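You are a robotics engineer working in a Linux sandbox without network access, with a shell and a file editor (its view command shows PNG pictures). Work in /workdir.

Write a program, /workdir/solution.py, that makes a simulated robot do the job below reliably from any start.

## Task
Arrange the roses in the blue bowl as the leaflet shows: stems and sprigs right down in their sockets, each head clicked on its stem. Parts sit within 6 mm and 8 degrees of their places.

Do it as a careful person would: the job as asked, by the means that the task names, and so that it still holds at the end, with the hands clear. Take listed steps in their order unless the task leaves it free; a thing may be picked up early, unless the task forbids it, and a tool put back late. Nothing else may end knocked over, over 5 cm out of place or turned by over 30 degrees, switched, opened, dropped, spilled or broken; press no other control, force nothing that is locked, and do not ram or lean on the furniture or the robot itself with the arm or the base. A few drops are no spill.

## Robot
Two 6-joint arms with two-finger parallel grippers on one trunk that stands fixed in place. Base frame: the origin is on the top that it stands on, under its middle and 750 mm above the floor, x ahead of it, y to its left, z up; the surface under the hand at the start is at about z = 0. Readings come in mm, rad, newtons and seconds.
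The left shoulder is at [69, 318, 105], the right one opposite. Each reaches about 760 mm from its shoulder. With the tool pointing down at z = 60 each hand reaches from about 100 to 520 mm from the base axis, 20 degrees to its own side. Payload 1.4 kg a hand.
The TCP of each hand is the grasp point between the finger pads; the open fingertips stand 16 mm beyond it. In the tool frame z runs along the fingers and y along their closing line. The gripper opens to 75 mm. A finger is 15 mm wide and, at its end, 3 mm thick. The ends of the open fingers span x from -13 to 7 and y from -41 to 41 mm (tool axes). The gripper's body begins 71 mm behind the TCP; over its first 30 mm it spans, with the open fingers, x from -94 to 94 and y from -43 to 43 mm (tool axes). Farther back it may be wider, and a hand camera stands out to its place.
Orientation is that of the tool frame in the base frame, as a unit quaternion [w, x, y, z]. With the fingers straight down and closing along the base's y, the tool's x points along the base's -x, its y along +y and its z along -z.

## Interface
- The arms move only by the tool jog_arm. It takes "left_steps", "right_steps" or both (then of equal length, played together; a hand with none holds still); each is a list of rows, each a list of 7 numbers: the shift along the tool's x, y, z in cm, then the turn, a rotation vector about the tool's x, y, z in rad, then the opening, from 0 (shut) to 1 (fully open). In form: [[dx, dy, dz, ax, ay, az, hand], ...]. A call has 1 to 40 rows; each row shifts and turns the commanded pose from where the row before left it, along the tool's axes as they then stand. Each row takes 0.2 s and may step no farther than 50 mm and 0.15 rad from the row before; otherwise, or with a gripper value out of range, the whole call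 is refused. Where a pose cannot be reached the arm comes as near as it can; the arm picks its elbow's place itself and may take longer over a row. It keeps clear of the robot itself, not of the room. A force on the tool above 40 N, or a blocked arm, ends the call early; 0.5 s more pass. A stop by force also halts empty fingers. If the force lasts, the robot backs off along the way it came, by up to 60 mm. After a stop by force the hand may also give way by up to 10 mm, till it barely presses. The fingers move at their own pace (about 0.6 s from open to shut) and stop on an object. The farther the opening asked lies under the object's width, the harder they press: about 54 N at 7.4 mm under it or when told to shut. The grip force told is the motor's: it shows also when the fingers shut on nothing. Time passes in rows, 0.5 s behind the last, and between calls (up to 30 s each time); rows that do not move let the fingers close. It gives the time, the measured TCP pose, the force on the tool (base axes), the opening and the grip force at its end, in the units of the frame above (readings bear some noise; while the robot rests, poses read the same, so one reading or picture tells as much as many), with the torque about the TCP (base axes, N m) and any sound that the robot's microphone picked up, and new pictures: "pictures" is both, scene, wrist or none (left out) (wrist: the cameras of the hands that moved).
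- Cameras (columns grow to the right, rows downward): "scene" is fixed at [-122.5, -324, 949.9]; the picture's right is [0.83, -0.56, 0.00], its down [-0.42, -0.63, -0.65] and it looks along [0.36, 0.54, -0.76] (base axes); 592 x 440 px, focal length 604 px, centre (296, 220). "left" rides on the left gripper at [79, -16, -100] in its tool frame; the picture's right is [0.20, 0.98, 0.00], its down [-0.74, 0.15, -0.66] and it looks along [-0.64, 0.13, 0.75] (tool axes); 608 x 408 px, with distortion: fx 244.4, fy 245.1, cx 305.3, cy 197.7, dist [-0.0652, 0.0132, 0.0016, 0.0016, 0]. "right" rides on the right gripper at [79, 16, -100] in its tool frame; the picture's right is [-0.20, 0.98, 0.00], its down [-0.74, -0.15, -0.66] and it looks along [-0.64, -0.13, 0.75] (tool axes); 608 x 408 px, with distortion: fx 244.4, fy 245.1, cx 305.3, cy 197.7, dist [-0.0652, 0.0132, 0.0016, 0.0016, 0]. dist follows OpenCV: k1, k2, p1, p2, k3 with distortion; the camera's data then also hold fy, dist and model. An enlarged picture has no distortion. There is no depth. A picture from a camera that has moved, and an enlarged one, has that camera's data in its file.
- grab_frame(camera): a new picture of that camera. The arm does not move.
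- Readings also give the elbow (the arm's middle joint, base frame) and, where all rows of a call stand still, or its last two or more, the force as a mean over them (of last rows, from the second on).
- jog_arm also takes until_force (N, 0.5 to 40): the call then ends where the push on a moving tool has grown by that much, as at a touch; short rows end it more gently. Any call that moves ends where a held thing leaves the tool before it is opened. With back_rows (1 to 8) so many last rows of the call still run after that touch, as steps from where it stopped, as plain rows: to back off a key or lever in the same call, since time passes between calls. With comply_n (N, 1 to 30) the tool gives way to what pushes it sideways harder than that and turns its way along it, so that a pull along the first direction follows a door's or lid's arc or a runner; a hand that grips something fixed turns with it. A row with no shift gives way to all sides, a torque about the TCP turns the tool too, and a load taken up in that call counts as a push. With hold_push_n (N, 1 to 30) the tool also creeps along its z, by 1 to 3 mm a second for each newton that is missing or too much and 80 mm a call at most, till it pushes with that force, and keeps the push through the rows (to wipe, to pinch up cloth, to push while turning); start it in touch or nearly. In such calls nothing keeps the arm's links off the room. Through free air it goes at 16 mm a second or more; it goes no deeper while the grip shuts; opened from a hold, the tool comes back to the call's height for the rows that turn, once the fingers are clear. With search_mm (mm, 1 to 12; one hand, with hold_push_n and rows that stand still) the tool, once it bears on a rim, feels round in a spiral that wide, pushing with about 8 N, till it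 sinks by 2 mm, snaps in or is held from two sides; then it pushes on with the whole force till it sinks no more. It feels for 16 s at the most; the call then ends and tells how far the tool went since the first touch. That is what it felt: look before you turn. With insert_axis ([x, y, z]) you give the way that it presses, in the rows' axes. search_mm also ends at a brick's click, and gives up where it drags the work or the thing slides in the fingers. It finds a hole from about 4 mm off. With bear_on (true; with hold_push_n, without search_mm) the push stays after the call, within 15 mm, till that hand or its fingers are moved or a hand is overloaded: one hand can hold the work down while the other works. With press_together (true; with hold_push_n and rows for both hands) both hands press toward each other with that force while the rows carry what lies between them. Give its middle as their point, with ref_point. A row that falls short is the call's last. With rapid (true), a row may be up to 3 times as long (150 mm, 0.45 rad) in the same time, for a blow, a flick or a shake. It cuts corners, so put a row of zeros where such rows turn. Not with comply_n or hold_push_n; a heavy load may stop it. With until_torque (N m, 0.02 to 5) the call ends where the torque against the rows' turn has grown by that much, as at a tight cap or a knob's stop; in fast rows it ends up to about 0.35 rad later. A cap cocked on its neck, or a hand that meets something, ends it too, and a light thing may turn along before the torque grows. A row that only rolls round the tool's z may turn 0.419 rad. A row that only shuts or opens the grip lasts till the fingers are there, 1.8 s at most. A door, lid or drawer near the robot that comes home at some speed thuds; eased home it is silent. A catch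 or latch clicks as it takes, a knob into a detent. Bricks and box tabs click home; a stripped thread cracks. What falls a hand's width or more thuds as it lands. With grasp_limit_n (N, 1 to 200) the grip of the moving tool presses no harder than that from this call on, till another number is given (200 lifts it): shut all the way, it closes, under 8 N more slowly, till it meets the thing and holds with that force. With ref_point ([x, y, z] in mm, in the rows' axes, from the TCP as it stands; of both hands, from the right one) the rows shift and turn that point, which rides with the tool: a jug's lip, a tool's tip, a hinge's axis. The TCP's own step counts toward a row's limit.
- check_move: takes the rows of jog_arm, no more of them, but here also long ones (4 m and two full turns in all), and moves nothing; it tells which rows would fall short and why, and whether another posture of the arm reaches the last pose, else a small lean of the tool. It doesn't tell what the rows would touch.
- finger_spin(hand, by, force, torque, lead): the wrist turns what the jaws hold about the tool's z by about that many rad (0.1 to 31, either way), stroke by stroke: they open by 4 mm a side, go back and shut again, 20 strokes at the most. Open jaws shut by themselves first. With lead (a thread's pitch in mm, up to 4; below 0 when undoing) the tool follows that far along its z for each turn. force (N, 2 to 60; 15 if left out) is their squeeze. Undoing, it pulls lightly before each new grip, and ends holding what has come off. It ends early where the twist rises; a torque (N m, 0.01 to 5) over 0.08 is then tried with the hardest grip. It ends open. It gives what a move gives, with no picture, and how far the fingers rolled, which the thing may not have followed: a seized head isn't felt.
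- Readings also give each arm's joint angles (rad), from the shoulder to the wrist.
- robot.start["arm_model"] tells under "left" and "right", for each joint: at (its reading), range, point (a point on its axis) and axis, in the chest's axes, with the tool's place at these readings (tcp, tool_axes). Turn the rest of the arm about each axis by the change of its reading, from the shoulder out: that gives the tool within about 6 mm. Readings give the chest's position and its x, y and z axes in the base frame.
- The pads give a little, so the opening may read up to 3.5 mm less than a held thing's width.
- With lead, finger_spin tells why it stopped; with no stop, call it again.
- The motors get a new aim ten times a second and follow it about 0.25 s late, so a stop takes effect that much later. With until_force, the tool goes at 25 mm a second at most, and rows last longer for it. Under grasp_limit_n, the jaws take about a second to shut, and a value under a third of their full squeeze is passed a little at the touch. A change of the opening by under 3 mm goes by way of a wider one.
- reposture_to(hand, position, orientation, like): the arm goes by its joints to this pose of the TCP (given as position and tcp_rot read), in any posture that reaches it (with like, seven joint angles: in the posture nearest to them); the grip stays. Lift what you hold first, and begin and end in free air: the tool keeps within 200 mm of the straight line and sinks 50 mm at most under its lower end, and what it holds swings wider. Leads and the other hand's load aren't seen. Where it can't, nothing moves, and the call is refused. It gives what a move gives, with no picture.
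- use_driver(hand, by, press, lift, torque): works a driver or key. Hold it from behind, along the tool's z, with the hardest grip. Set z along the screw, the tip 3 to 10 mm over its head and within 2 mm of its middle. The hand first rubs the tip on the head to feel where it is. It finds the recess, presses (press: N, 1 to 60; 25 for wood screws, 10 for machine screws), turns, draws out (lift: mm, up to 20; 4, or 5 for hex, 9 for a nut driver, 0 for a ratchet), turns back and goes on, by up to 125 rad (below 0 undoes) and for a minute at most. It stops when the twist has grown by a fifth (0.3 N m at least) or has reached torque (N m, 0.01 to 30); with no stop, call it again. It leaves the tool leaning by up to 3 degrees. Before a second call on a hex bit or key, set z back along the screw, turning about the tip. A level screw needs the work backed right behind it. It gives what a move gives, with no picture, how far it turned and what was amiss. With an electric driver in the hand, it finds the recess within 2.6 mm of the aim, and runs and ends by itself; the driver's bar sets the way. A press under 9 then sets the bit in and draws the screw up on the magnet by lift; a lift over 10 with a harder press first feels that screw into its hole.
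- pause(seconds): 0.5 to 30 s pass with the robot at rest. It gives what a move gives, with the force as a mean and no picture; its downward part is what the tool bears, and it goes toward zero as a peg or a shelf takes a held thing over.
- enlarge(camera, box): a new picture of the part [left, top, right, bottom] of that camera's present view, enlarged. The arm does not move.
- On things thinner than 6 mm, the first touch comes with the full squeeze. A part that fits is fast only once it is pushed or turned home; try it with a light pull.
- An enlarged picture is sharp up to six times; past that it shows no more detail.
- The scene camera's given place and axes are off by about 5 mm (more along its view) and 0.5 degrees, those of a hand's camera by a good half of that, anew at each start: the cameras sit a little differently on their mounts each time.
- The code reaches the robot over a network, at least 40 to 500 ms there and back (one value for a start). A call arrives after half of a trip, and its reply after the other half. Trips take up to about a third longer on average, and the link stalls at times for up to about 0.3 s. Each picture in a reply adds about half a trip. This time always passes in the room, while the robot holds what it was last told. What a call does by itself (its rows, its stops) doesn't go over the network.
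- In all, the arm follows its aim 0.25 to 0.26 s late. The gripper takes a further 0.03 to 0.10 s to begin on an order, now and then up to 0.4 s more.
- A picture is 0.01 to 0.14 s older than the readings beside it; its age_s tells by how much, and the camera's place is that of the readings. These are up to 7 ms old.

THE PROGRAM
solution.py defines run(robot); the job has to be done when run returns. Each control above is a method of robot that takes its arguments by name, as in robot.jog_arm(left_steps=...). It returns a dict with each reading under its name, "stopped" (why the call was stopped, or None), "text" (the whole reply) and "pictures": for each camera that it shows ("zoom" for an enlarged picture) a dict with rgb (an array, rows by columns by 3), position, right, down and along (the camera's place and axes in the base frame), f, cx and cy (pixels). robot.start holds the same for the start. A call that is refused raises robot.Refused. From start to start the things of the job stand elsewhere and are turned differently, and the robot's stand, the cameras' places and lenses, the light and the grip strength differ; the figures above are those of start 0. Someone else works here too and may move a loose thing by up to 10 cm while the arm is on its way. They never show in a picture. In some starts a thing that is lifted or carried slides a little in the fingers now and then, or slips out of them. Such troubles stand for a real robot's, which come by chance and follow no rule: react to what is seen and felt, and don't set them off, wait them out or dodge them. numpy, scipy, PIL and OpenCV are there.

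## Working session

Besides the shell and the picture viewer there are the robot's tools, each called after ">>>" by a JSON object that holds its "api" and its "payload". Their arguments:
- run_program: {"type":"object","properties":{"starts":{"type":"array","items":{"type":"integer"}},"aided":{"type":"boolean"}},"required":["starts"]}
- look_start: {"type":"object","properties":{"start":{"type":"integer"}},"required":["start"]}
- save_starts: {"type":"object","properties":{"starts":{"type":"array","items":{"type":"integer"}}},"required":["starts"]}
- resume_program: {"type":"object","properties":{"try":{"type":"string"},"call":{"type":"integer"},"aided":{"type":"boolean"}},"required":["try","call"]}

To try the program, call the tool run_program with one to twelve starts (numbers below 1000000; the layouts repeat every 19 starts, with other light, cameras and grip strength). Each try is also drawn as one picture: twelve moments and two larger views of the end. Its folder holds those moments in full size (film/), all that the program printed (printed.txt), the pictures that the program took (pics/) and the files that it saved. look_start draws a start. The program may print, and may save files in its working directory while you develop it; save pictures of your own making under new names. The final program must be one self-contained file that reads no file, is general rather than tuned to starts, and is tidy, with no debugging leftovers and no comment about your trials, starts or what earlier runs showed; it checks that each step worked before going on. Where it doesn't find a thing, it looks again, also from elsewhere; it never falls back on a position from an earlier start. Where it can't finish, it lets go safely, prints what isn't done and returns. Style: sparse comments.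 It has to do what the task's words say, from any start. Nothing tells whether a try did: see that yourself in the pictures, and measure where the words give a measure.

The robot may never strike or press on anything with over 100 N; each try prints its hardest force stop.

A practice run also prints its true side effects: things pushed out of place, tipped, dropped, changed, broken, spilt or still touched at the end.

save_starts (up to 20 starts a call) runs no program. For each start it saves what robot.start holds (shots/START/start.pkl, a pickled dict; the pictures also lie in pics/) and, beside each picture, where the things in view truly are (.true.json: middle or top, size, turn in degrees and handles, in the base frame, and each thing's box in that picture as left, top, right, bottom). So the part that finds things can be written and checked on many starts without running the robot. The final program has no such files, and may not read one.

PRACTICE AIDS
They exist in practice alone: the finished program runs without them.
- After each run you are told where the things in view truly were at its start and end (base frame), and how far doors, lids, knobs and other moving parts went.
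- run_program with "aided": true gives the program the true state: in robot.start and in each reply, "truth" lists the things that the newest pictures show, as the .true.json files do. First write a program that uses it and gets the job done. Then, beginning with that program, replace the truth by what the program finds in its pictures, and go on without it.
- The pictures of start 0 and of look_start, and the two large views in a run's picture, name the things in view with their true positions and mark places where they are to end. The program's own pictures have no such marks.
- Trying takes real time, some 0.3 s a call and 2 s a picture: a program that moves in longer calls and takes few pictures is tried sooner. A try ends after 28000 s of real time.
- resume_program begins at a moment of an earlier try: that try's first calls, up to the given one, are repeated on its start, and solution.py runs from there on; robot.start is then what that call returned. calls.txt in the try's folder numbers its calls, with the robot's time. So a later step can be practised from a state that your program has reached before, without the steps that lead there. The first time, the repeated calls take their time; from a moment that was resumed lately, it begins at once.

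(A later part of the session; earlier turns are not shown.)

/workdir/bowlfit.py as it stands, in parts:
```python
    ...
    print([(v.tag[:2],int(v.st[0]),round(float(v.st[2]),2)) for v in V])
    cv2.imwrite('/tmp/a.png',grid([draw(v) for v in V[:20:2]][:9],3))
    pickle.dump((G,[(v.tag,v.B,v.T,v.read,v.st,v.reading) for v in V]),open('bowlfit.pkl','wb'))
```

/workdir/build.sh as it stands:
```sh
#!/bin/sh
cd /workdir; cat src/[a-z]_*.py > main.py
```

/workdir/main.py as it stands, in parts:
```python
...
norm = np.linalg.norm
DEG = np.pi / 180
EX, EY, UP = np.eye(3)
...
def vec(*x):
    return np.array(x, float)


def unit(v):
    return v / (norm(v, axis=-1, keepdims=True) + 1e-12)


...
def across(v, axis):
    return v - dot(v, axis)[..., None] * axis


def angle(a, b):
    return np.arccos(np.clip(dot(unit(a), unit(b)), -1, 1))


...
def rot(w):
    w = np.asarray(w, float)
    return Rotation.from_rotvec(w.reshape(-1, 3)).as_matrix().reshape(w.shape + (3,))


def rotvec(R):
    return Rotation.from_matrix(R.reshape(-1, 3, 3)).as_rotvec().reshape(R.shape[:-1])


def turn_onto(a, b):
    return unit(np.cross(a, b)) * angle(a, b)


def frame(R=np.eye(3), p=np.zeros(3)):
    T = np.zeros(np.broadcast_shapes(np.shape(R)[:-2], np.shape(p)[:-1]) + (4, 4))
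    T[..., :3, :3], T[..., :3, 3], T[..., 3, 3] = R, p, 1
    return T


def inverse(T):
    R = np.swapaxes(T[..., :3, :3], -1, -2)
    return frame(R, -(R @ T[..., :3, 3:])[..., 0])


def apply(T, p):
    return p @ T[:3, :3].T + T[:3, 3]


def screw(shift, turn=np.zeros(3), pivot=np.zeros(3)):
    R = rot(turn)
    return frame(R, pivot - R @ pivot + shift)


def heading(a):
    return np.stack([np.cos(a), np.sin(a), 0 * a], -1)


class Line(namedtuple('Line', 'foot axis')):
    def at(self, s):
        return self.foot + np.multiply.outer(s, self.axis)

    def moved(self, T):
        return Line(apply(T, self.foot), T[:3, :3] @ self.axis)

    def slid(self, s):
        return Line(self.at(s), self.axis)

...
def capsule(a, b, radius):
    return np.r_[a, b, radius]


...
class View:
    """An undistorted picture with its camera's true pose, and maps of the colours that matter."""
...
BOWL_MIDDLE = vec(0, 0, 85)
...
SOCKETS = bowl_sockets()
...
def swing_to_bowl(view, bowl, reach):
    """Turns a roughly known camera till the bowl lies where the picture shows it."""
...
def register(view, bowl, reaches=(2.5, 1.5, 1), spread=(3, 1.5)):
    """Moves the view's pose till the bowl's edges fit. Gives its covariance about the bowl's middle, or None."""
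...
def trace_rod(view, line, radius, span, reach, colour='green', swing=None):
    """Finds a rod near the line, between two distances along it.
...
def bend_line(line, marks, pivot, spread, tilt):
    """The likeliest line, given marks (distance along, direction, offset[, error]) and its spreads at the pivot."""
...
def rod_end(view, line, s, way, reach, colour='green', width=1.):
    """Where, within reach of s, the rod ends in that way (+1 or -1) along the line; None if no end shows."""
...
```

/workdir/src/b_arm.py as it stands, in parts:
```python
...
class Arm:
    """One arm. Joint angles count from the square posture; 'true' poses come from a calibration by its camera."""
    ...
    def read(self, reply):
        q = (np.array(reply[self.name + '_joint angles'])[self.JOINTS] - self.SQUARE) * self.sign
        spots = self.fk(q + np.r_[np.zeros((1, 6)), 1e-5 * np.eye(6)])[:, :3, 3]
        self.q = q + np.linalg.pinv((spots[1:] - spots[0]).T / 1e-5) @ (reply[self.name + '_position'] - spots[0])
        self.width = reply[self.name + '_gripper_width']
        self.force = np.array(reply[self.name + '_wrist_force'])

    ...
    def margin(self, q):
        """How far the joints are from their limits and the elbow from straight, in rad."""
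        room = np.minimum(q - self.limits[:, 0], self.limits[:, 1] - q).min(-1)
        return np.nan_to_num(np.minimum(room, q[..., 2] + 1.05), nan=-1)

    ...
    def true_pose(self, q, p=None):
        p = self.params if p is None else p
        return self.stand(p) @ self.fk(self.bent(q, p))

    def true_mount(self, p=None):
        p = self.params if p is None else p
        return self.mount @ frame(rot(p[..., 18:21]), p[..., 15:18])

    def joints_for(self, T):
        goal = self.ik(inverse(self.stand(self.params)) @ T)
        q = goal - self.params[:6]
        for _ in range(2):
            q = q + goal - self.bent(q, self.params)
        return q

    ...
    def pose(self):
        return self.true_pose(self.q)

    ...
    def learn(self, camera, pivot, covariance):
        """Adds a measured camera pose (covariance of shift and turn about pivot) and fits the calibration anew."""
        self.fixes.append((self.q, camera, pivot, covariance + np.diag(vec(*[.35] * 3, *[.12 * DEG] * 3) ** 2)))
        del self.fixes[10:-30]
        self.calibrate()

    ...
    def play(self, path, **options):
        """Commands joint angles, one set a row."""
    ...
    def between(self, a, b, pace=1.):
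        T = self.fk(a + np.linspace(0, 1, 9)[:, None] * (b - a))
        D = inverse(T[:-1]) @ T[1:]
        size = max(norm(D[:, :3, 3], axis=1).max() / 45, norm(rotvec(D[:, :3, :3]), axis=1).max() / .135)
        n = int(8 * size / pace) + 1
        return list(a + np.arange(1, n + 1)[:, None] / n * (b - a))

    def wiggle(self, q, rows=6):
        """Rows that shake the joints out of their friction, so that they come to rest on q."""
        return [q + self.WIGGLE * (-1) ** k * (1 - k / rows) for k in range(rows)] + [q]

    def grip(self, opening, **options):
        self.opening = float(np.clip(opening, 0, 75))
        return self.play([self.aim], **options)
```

```bash
cd /workdir; sed -i 's/vec(1, 1.2, 1.5, 3, 2, 2.5, .6, .6, .3)/vec(1, 1.2, 1.5, 3, 2.5, 3.5, .6, .6, .3)/' src/b_arm.py; ./build.sh; cat > exp.py <<'EOF'
from main import *
import main,pickle,time
np.set_printoptions(precision=2,suppress=True,linewidth=160)
def gpose(line,s,beta,e):
    e=unit(across(e,line.axis)); x=-line.axis*np.sin(beta*DEG)+e*np.cos(beta*DEG); z=-line.axis*np.cos(beta*DEG)-e*np.sin(beta*DEG)
    return frame(np.c_[x,np.cross(z,x),z],line.at(s))
class X:
    def __init__(s,robot):
        s.r=robot; s.L=Arm(robot,'left'); s.R=Arm(robot,'right'); s.views={}; s.f=open('out.txt','w')
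        s.truth=robot.start['truth']; st=[t['centre'] for t in s.truth if t['name']=='rose stem']
        s.B=vec(min(x[0] for x in st)+75,st[0][1]-155,0); s.bowl=frame(p=s.B); s.mid=s.B+BOWL_MIDDLE
    def p(s,*a): print(*a,file=s.f,flush=True)
    def go(s,a,T,pace=1,wig=False,**kw):
        q=a.joints_for(T); assert a.margin(q)>0,(q,T)
        return a.play(a.between(a.aim,q,pace)+(a.wiggle(q) if wig else []),**kw)
    def lin(s,a,T,step=10,wig=False,**kw):
        T0=a.true_pose(a.aim); n=int(norm(T[:3,3]-T0[:3,3])/step)+1; w=rotvec(T[:3,:3]@T0[:3,:3].T); u=np.arange(1,n+1)[:,None]/n
        qs=a.joints_for(frame(rot(w*u)@T0[:3,:3],T0[:3,3]+u*(T[:3,3]-T0[:3,3]))); assert a.margin(qs).min()>0
        return a.play(list(qs)+(a.wiggle(qs[-1]) if wig else []),**kw)
    def look(s,a,P,rad,tag=None):
        raw=s.r.start['pictures'][a.name]; C=a.camera; c=(P-C[:3,3])@C[:3,:3]; H,W=raw['rgb'].shape[:2]
        u,v=cv2.projectPoints(c[None],np.zeros(3),np.zeros(3),np.array([[raw['f'],0,raw['cx']],[0,raw['fy'],raw['cy']],[0,0,1]]),raw['dist'])[0].ravel()
        h=np.clip(raw['f']*rad/c[2],H/12,H/2); w=h*W/H; u=np.clip(u,w,W-w); v=np.clip(v,h,H-h)
        pic=s.r.enlarge(camera=a.name,box=[float(x) for x in (u-w,v-h,u+w,v+h)])['pictures']['zoom']; V=View(pic,C)
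        if tag: s.views[tag]=(pic,V,s.L.pose)
        return V
    def fix(s,a,V,coarse=False):
        if coarse: swing_to_bowl(V,s.bowl,40 if not a.fixes else 15)
        p0=V.pose; c=register(V,s.bowl,(4,3,2,1.5,1),(20,8)) if coarse else register(V,s.bowl,(3,2,1))
        s.p('fix',a.name,c is not None,apply(V.pose@inverse(p0),s.mid)-s.mid)
        if c is not None: a.learn(V.pose,s.mid,c)
    def obs(s,P,az,el,dist,row=100):
        a=s.R; eye=P-heading(az*DEG)*dist*np.cos(el*DEG)+UP*dist*np.sin(el*DEG); d=unit(P-eye); best=None
        for roll in np.arange(-40,41,10):
          for col in (-.4,-.2,0,.2,.4):
            dn=unit(across(UP,d)); R=rot(d*roll*DEG)@np.c_[np.cross(dn,d),dn,d]@rot(turn_onto(unit(vec(col,(row-198)/245,1)),UP))
            T=frame(R,eye)@inverse(a.true_mount()); m=min(a.margin(a.joints_for(T)),.25)-abs(roll+10)*.002-abs(col)*.1
            if best is None or m>best[0]: best=(m,T)
        s.go(a,best[1])
    def calib(s):
        L=s.L; T=L.pose; s.lin(L,frame(T[:3,:3]@rot(vec(0,.45,0)),T[:3,3]+[25,0,75]),30)
        s.go(L,gpose(Line(s.B+[-20,150,240],UP),0,35,-EX))
        for k,(d,b,e) in enumerate([((-50,0,205),22,(-1,.3,0)),((-70,0,200),40,(-1,-.3,0)),((-30,10,205),22,(-1,1.2,0))]):
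            s.go(L,gpose(Line(s.B+d,UP),0,b,vec(*e))); s.fix(L,s.look(L,s.mid,75 if k else 90),k<2)
        R=s.R; s.go(R,gpose(Line(vec(380,-290,230),UP),0,35,-EX))
        for k,(az,el,di) in enumerate([(65,25,300),(95,25,280),(80,15,300)]):
            s.obs(s.mid,az,el,di); s.fix(R,s.look(R,s.mid,65 if k else 100),k<2)
    def save(s):
        pickle.dump({k:(p,v.pose,T) for k,(p,v,T) in s.views.items()},open('views.pkl','wb'))
EOF
cat > solution.py <<'EOF'
import sys
sys.path.insert(0,'/workdir')
from exp import *
def run(robot):
    s=X(robot)
    try: job(s)
    finally: s.save()
def job(s):
    L,R=s.L,s.R; s.calib()
    s.go(L,gpose(Line(s.B+[0,0,190],UP),0,25,-EX))
    P=apply(L.pose,vec(-20,0,-80)); s.obs(P,90,5,400); s.look(R,P,150,'side')
    s.look(L,apply(L.pose,vec(0,0,0)),35,'tips')
    s.go(L,gpose(Line(s.B+[0,0,190],UP),0,25,vec(0,-1,0))); P=apply(L.pose,vec(-20,0,-80)); s.look(R,P,150,'front')
    L.grip(8); s.look(R,P,150,'front2'); s.look(L,apply(L.pose,vec(0,0,0)),35,'tips2')
    s.obs(s.mid+[0,0,30],80,15,300)
    stem=Line(s.B+[29,155,8],UP); L.opening=30; b=30; g=95
    s.go(L,gpose(stem,g+100,b,-EX)); s.lin(L,gpose(stem,g+45,b,-EX),20,True)
    V=s.look(L,stem.at(90),50,'pre'); m=trace_rod(V,stem,3,(35,110),8); s.p('stem',m); stem=bend_line(stem,m,80,3,.005)
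    s.lin(L,gpose(stem,g,b,-EX),12,True); r=L.grip(0); s.p('grip',L.width,r['left_grasp_force'],L.force); s.look(L,stem.at(70),50,'gripped')
    held=stem.moved(inverse(L.pose)); s.lin(L,screw(UP*110)@L.pose,12)
    so=SOCKETS[0].line.moved(s.bowl)
    T=gpose(so,g+12,b,vec(-1,.3,0)); s.go(L,screw(UP*20)@T); s.lin(L,T,10,True)
    for it,gap in enumerate((6,3,3)):
        ln=held.moved(L.pose); Vs=[s.look(L,so.at(15),45,f'l{it}'),s.look(R,so.at(20),50,f'r{it}')]; marks=[]
        for a,V in zip((L,R),Vs):
            V.screens=np.array([capsule(ln.foot,ln.at(122),5)]); s.fix(a,V); V.screens=np.zeros((0,7))
        ln=held.moved(L.pose)
        for V in Vs:
            m=trace_rod(V,ln,3,(4,65),7); s.p(m); marks+=m or []
        ln=bend_line(ln,marks,g,3,.05); e=rod_end(Vs[1],ln,0,-1,8); s.p('end',e); ln=ln.slid(e or 0)
        held=ln.moved(inverse(L.pose)); s.p('held',held,'lat',across(ln.foot-so.foot,so.axis),(ln.foot-so.foot)@so.axis,angle(ln.axis,so.axis)/DEG)
        T=screw(so.at(gap)-ln.foot,turn_onto(ln.axis,so.axis),ln.foot)@L.pose
        q=L.joints_for(T); L.play(L.wiggle(q+(L.aim-L.q)*(it>0)*.7))
    for k in range(12):
        T=screw(-so.axis*4)@L.true_pose(L.aim); r=s.lin(L,T,2.1); ln=held.moved(L.pose)
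        s.p(k,'lat',across(ln.foot-so.foot,so.axis),round((ln.foot-so.foot)@so.axis,1),'cmd',round((held.moved(T).foot-so.foot)@so.axis,1),L.force,r['stopped'],r['text'].split('\n')[-1] if 'chest axes' not in r['text'].split('\n')[-1] else '',set(r)-set(s.r.start))
        if (ln.foot-held.moved(T).foot)@so.axis>8: break
    s.look(R,so.at(40),70,'in'); s.lin(L,L.pose); L.grip(16); s.lin(L,screw(so.axis*50)@L.pose); V=s.look(R,so.at(40),70,'out')
    m=trace_rod(V,so,3,(5,70),5); ln=bend_line(so,m,0,1,.03); s.p(m,'top',rod_end(V,ln,85,1,20,width=.5))
    head=Line(s.B+[96,-152,8],UP); L.opening=75; e=vec(-1,.6,0)
    s.obs(head.at(40),100,15,230)
    s.go(L,gpose(head,200,b,e)); s.lin(L,gpose(head,70,b,e),25,True); s.look(L,head.at(25),40,'hpre')
    s.lin(L,gpose(head,28,b,e),12,True); s.look(R,head.at(25),40,'hopen'); r=L.grip(0); s.p('grip',L.width,r['left_grasp_force'],L.force); s.look(R,head.at(25),40,'hshut')
    s.lin(L,screw(UP*40)@L.pose); s.look(R,head.at(60),35,'hup'); s.look(L,head.at(60),35,'hupl'); s.p(L.width)
EOF
```

```text
(no output)
```

>>> {"api": "run_program", "payload": {"starts": [0], "aided": true}}

```text
start 0: the program crashed; ended at 0 s after 0 calls; force stops 0; side effects: none; picture: runs/006_start0/film.png
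truly, at the start (base frame, mm): rose stem middle [242.0, 361.0, 69.0], turned -90.0 degrees; rose stem middle [294.0, 361.0, 69.0], turned -90.0 degrees; green sprig middle [497.0, 292.0, 68.0], turned -90.0 degrees; rose stem middle [346.0, 361.0, 69.0], turned -90.0 degrees; rose stem middle [398.0, 361.0, 69.0], turned -90.0 degrees; green sprig middle [427.0, 301.0, 68.0], turned -93.0 degrees; rose stem middle [450.0, 361.0, 69.0], turned -90.0 degrees; rose stem middle [502.0, 361.0, 69.0], turned -90.0 degrees; green sprig middle [422.0, 126.0, 68.0], turned -90.0 degrees; red rose head middle [146.0, 67.0, 22.0], turned -57.0 degrees; white rose head middle [330.0, 54.0, 30.0], turned -50.0 degrees; red rose head middle [496.0, 54.0, 30.0], turned -10.0 degrees; white rose head middle [413.0, 54.0, 30.0], turned 30.0 degrees; red rose head middle [496.0, 137.0, 30.0], turned 70.0 degrees; white rose head middle [484.0, 233.0, 30.0], turned 68.0 degrees; red cloth napkin middle [305.0, 558.0, 20.0], its own corners [[343.0, 545.0, 1.0], [339.0, 443.0, 1.0], [367.0, 500.0, 24.0], [301.0, 664.0, 1.0]], 20% lying open
truly, at the end (base frame, mm): rose stem middle [242.0, 361.0, 69.0], turned -90.0 degrees; rose stem middle [294.0, 361.0, 69.0], turned -90.0 degrees; green sprig middle [497.0, 292.0, 68.0], turned -90.0 degrees; rose stem middle [346.0, 361.0, 69.0], turned -90.0 degrees; rose stem middle [398.0, 361.0, 69.0], turned -90.0 degrees; green sprig middle [427.0, 301.0, 68.0], turned -93.0 degrees; rose stem middle [450.0, 361.0, 69.0], turned -90.0 degrees; rose stem middle [502.0, 361.0, 69.0], turned -90.0 degrees; green sprig middle [422.0, 126.0, 68.0], turned -90.0 degrees; red rose head middle [146.0, 67.0, 22.0], turned -57.0 degrees;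 white rose head middle [330.0, 54.0, 30.0], turned -50.0 degrees; red rose head middle [496.0, 54.0, 30.0], turned -10.0 degrees; white rose head middle [413.0, 54.0, 30.0], turned 30.0 degrees; red rose head middle [496.0, 137.0, 30.0], turned 70.0 degrees; white rose head middle [484.0, 233.0, 30.0], turned 68.0 degrees; red cloth napkin middle [305.0, 558.0, 20.0], its own corners [[343.0, 545.0, 1.0], [339.0, 443.0, 1.0], [367.0, 500.0, 24.0], [301.0, 664.0, 1.0]], 20% lying open
Traceback (most recent call last):
  File "solution.py", line 6, in run
    try: job(s)
         ~~~^^^
  File "solution.py", line 9, in job
    L,R=s.L,s.R; s.calib()
                 ~~~~~~~^^
  File "/workdir/exp.py", line 41, in calib
    L=s.L; T=L.pose; s.lin(L,frame(T[:3,:3]@rot(vec(0,.45,0)),T[:3,3]+[25,0,75]),30)
                     ~~~~~^^^^^^^^^^^^^^^^^^^^^^^^^^^^^^^^^^^^^^^^^^^^^^^^^^^^^^^^^^
  File "/workdir/exp.py", line 18, in lin
    qs=a.joints_for(frame(rot(w*u)@T0[:3,:3],T0[:3,3]+u*(T[:3,3]-T0[:3,3]))); assert a.margin(qs).min()>0
                                                                                     ^^^^^^^^^^^^^^^^^^^^
AssertionError
```

```bash
cd /workdir; cat runs/006_start0/out.txt; cat > tools/sv.py <<'EOF'
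import sys,pickle,cv2,numpy as np
d=pickle.load(open(sys.argv[1]+'/views.pkl','rb')); n=int(sys.argv[2]); sc=float(sys.argv[3]); ks=sys.argv[4:] or list(d); ims=[]
for k in ks:
    if k not in d: continue
    im=np.zeros((410,608,3),np.uint8); r=d[k][0]['rgb'][:410,:608][::-1,::-1,::-1]; im[:r.shape[0],:r.shape[1]]=r
    im=cv2.resize(im,None,fx=sc,fy=sc,interpolation=cv2.INTER_AREA); cv2.putText(im,k,(5,15),0,.5,(0,255,255),1); ims.append(im)
while len(ims)%n: ims.append(ims[0]*0)
cv2.imwrite('/tmp/a.png',np.vstack([np.hstack(ims[i:i+n]) for i in range(0,len(ims),n)]))
EOF
python3 tools/sv.py runs/006_start0 4 .8 side front front2 tips tips2 pre gripped l2 r2 in out hpre hopen hshut hup hupl
```

```text
Traceback (most recent call last):
  File "/workdir/tools/sv.py", line 8, in <module>
    cv2.imwrite('/tmp/a.png',np.vstack([np.hstack(ims[i:i+n]) for i in range(0,len(ims),n)]))
                             ~~~~~~~~~^^^^^^^^^^^^^^^^^^^^^^^^^^^^^^^^^^^^^^^^^^^^^^^^^^^^^^
ValueError: need at least one array to concatenate
```

View /tmp/a.png

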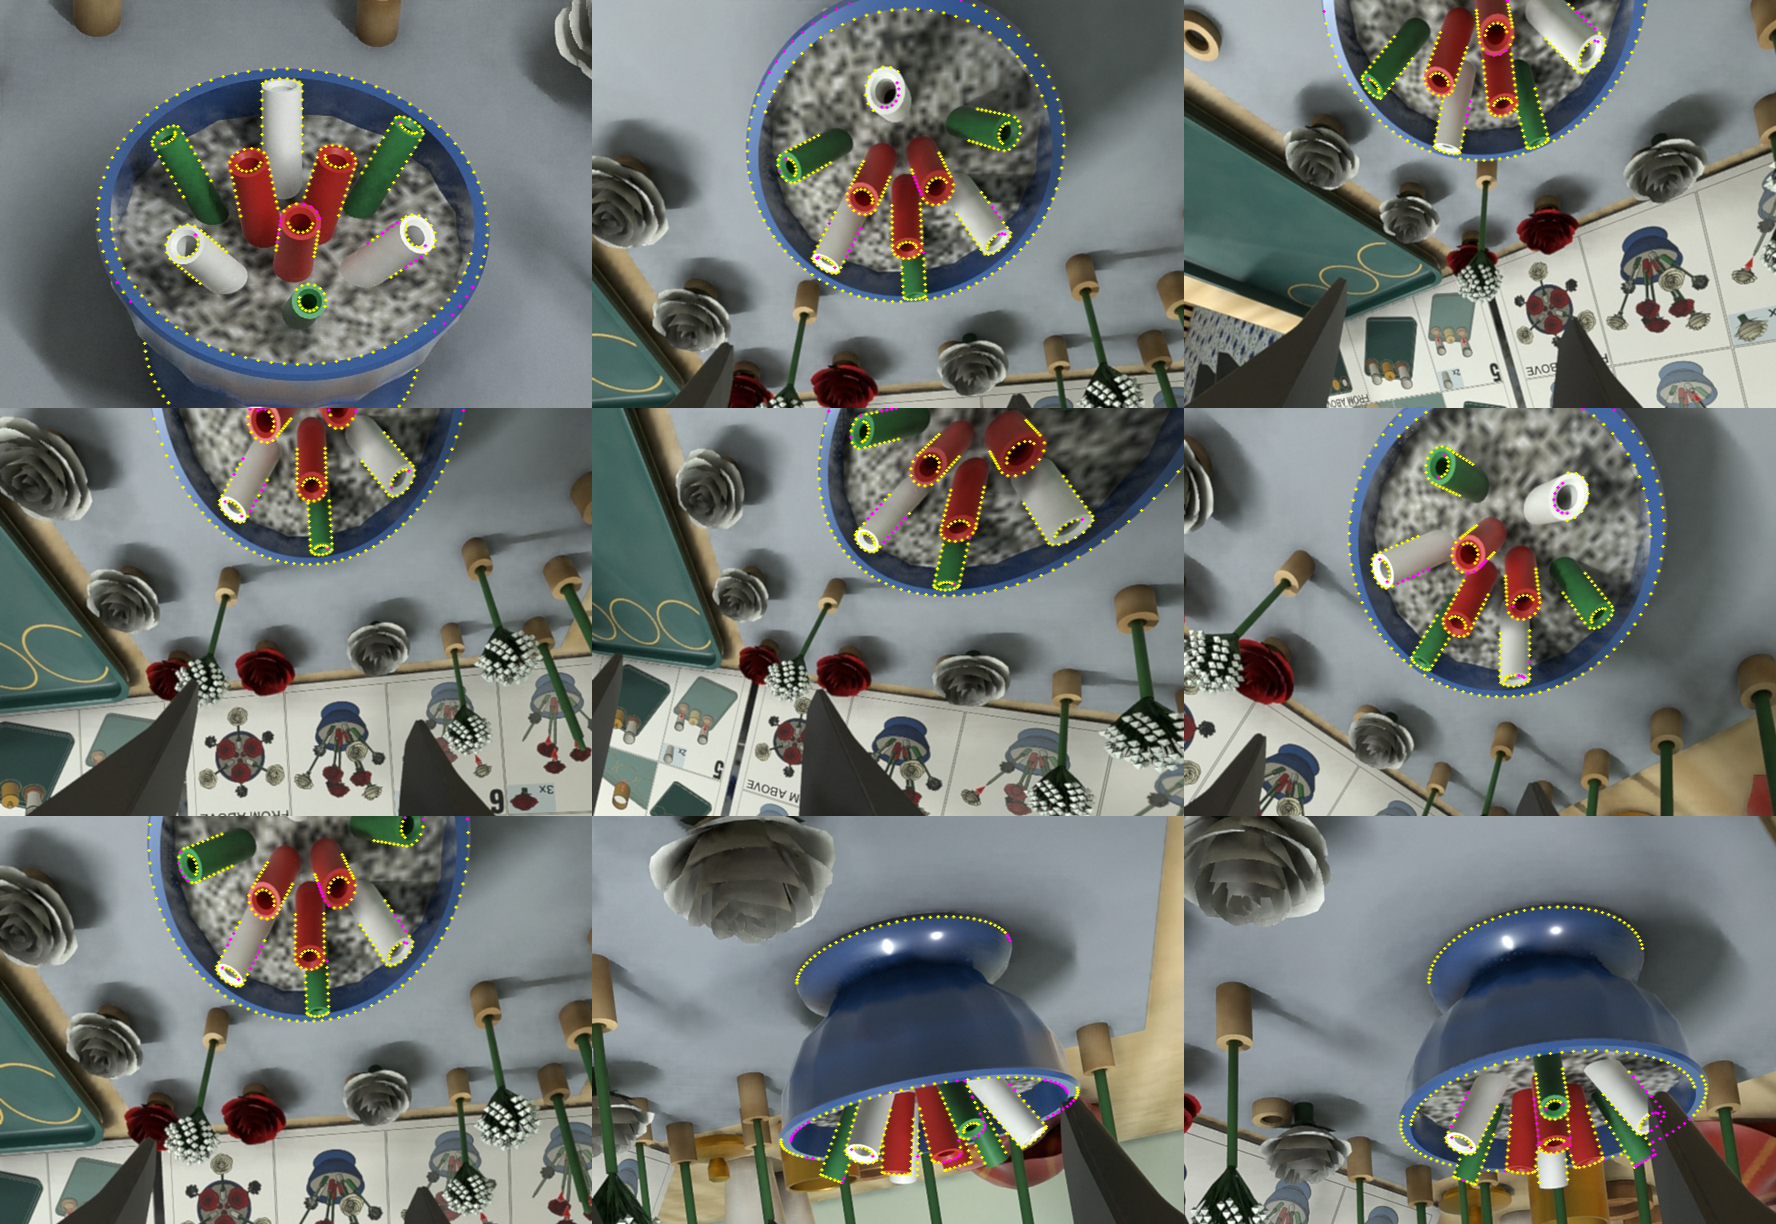

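```bash
cd /workdir; python3 - <<'EOF'
s=open('exp.py').read()
s=s.replace("T=L.pose; s.lin(L,frame(T[:3,:3]@rot(vec(0,.45,0)),T[:3,3]+[25,0,75]),30)","L.play(L.between(L.aim,L.aim-vec(0,.35,0,0,0,0)))")
s=s.replace("assert a.margin(q)>0,(q,T)","s.p('UNREACH',q) if a.margin(q)<0 else 0").replace("assert a.margin(qs).min()>0","s.p('UNREACH lin',qs[-1]) if a.margin(qs).min()<0 else 0")
open('exp.py','w').write(s)
EOF
cat > tools/stub.py <<'EOF'
import sys,os; sys.path.insert(0,'/workdir'); os.makedirs('/tmp/dry',exist_ok=True); os.chdir('/tmp/dry')
import pickle,json,runpy,numpy as np,main as M
class Stub:
    class Refused(Exception): pass
    def __init__(s,n):
        s.start=pickle.load(open(f'/workdir/shots/{n}/start.pkl','rb')); s.start['truth']=json.load(open(f'/workdir/shots/{n}/pics/000_scene.true.json'))['things']
        s.a={h:M.Arm(s,h) for h in('left','right')}; s.T={h:a.fk(a.q) for h,a in s.a.items()}; s.r=dict(s.start)
    def jog_arm(s,**k):
        for h,a in s.a.items():
            for row in k.get(h+'_steps',[]):
                row=np.array(row); assert M.norm(row[:3])<=5 and M.norm(row[3:6])<=.15,row; s.T[h]=s.T[h]@M.frame(M.rot(row[3:6]),row[:3]*10); s.r[h+'_gripper_width']=max(5,row[6]*75)
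            q=np.zeros(7); q[a.JOINTS]=a.ik(s.T[h])*a.sign+a.SQUARE; s.r[h+'_joint angles']=q; s.r[h+'_position']=s.T[h][:3,3]
        return dict(s.r)
    def enlarge(s,camera,box): return {'pictures':{'zoom':s.start['pictures'][camera]}}
import exp; exp.swing_to_bowl=lambda *a:0; exp.register=lambda *a:None; exp.trace_rod=lambda *a,**k:[]
runpy.run_path('/workdir/solution.py')['run'](Stub(0))
EOF
python3 tools/stub.py; grep UNREACH /tmp/dry/out.txt
```

```text
UNREACH [-0.45  0.14 -0.16  1.79 -0.39 -2.06]
```

```bash
cd /workdir; sed -i "s/0,25,vec(0,-1,0))); P=apply(L.pose,vec(-20,0,-80)); /0,35,vec(-.7,-1,0))); P=apply(L.pose,vec(-20,0,-80)); s.obs(P,65,-5,380); /" solution.py; python3 tools/stub.py; grep UNREACH /tmp/dry/out.txt
```

```text
(no output)
```

>>> {"api": "run_program", "payload": {"starts": [0], "aided": true}}

```text
start 0: the program ran to its end; ended at 81 s after 70 calls; force stops 0; side effects: none; picture: runs/007_start0/film.png
truly, at the start (base frame, mm): rose stem middle [242.0, 361.0, 69.0], turned -90.0 degrees; rose stem middle [294.0, 361.0, 69.0], turned -90.0 degrees; green sprig middle [497.0, 292.0, 68.0], turned -90.0 degrees; rose stem middle [346.0, 361.0, 69.0], turned -90.0 degrees; rose stem middle [398.0, 361.0, 69.0], turned -90.0 degrees; green sprig middle [427.0, 301.0, 68.0], turned -93.0 degrees; rose stem middle [450.0, 361.0, 69.0], turned -90.0 degrees; rose stem middle [502.0, 361.0, 69.0], turned -90.0 degrees; green sprig middle [422.0, 126.0, 68.0], turned -90.0 degrees; red rose head middle [146.0, 67.0, 22.0], turned -57.0 degrees; white rose head middle [330.0, 54.0, 30.0], turned -50.0 degrees; red rose head middle [496.0, 54.0, 30.0], turned -10.0 degrees; white rose head middle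 [413.0, 54.0, 30.0], turned 30.0 degrees; red rose head middle [496.0, 137.0, 30.0], turned 70.0 degrees; white rose head middle [484.0, 233.0, 30.0], turned 68.0 degrees; red cloth napkin middle [305.0, 558.0, 20.0], its own corners [[343.0, 545.0, 1.0], [339.0, 443.0, 1.0], [367.0, 500.0, 24.0], [301.0, 664.0, 1.0]], 20% lying open
truly, at the end (base frame, mm): rose stem middle [242.0, 361.0, 69.0], turned -90.0 degrees; rose stem middle [294.0, 361.0, 69.0], turned -90.0 degrees; green sprig middle [497.0, 292.0, 68.0], turned -90.0 degrees; rose stem middle [342.0, 206.0, 128.0], turned -107.0 degrees; rose stem middle [398.0, 361.0, 69.0], turned -90.0 degrees; green sprig middle [427.0, 300.0, 68.0], turned -93.0 degrees; rose stem middle [450.0, 361.0, 69.0], turned -90.0 degrees; rose stem middle [502.0, 361.0, 69.0], turned -90.0 degrees; green sprig middle [422.0, 126.0, 68.0], turned -90.0 degrees; red rose head middle [146.0, 67.0, 22.0], turned -57.0 degrees; white rose head middle [330.0, 54.0, 30.0], turned -50.0 degrees; red rose head middle [496.0, 54.0, 30.0], turned -10.0 degrees; white rose head middle [410.0, 56.0, 31.0], turned 34.0 degrees; red rose head middle [496.0, 137.0, 30.0], turned 70.0 degrees; white rose head middle [484.0, 233.0, 30.0], turned 68.0 degrees; green tea tray middle [372.0, -134.0, 10.0], turned -90.0 degrees
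```

```bash
cd /workdir; cat runs/007_start0/out.txt | sed 's/np.float64//g; s/array//g'; python3 tools/sv.py runs/007_start0 4 .8 side front front2 tips tips2 pre gripped l2 r2 in out hpre hopen hshut hup hupl
```

```text
fix left True [-0.51 -0.22  0.49]
fix left True [-0.39  0.3  -0.4 ]
fix left True [-0.61  2.99 -1.23]
fix right True [ 0.66  1.54 -0.4 ]
fix right True [-0.42  0.31 -0.36]
fix right True [ 1.28 -0.8  -0.87]
UNREACH [-0.54  0.01  0.01  1.54 -0.59 -1.51]
stem [((35.0), ([ 0.15, -0.99,  0.  ]), (-2.7454231593071485)), ((110.0), ([ 0.15, -0.99,  0.  ]), (-2.0429300151550205))]
grip 4.9 54.1 [0.3 0.1 1.2]
fix left True [-0.56 -0.85  1.15]
fix right True [-0.85  0.94  1.21]
[((4.0), ([-0.16, -0.99,  0.03]), (0.03507109925550278)), ((62.45833333333333), ([-0.16, -0.99,  0.03]), (0.2805033979493171))]
[((4.0), ([ 0.93, -0.29, -0.2 ]), (0.8021727498074779)), ((59.916666666666664), ([ 0.93, -0.29, -0.2 ]), (0.36587866000712366))]
end 3.25
held Line(foot=([45.45, -0.04, 80.05]), axis=([-0.49, -0.01, -0.87])) lat [-0.39 -0.98  0.08] 15.523439407789157 0.4297704972706642
fix left True [-0.17 -0.01  0.24]
fix right True [-0.31  0.54  0.6 ]
[((4.0), ([-0.16, -0.99,  0.03]), (-0.21032910515624248)), ((62.45833333333333), ([-0.16, -0.99,  0.03]), (-0.39037513185538286))]
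[((4.0), ([ 0.93, -0.29, -0.2 ]), (-0.14062539294131604)), ((65.0), ([ 0.93, -0.29, -0.2 ]), (-0.1730564899316655))]
end -0.25
held Line(foot=([45.69,  0.14, 80.2 ]), axis=([-0.49, -0.  , -0.87])) lat [-0.55  0.9   0.12] 5.964374764737057 0.24951558308330718
fix left True [-0.2   0.05  0.05]
fix right True [-0.12  0.36  0.43]
[((4.0), ([-0.16, -0.99,  0.03]), (-0.0017640896898634684)), ((65.0), ([-0.16, -0.99,  0.03]), (0.23449171849132983))]
[((4.0), ([ 0.93, -0.3 , -0.2 ]), (-0.042242558188146144)), ((65.0), ([ 0.93, -0.3 , -0.2 ]), (-0.02240920188734074))]
end 0.25
held Line(foot=([45.61,  0.15, 79.96]), axis=([-0.49, -0.01, -0.87])) lat [ 0.92  0.5  -0.2 ] 2.3560974248321305 0.16112207177889007
0 lat [-0.39 -0.03  0.08] -0.4 cmd -0.7 [ 4.1 -0.1  3.6] None  {"left joints allow a turn about the tool's z of"}
1 lat [-0.32  0.1   0.07] -2.1 cmd -4.7 [ 1.1 -0.2  2.5] None  {"left joints allow a turn about the tool's z of"}
2 lat [ 0.07  0.33 -0.02] -7.9 cmd -8.7 [ 0.1 -1.1  1.8] None  {"left joints allow a turn about the tool's z of"}
3 lat [ 0.07 -0.01 -0.02] -12.7 cmd -12.7 [ 1.4 -0.6 -0.2] None  {"left joints allow a turn about the tool's z of"}
4 lat [ 0.06 -0.16 -0.01] -17.2 cmd -16.7 [1.3 0.1 1. ] None  {"left joints allow a turn about the tool's z of"}
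5 lat [-0.11 -0.12  0.02] -20.2 cmd -20.7 [ 2.2 -1.2  1.4] None  {"left joints allow a turn about the tool's z of"}
6 lat [ 0.09  0.4  -0.02] -24.1 cmd -24.7 [ 2.7 -0.8  0.9] None  {"left joints allow a turn about the tool's z of"}
7 lat [ 0.22  0.23 -0.05] -27.7 cmd -28.7 [ 1.7 -0.6  2. ] None  {"left joints allow a turn about the tool's z of"}
8 lat [ 0.05 -0.39 -0.01] -27.8 cmd -32.8 [ 5.6 -1.7  5.6] None  {"left joints allow a turn about the tool's z of"}
9 lat [ 0.34 -0.48 -0.07] -28.1 cmd -36.8 [ 2.  -0.3  6.8] None  {"left joints allow a turn about the tool's z of"}
[((5.0), ([ 0.94, -0.29, -0.2 ]), (0.5856506918651851)), ((70.0), ([ 0.94, -0.29, -0.2 ]), (2.6093694361448048))] top 92.5
grip 0.0 38.9 [0.5 0.7 2.6]
0.0
```

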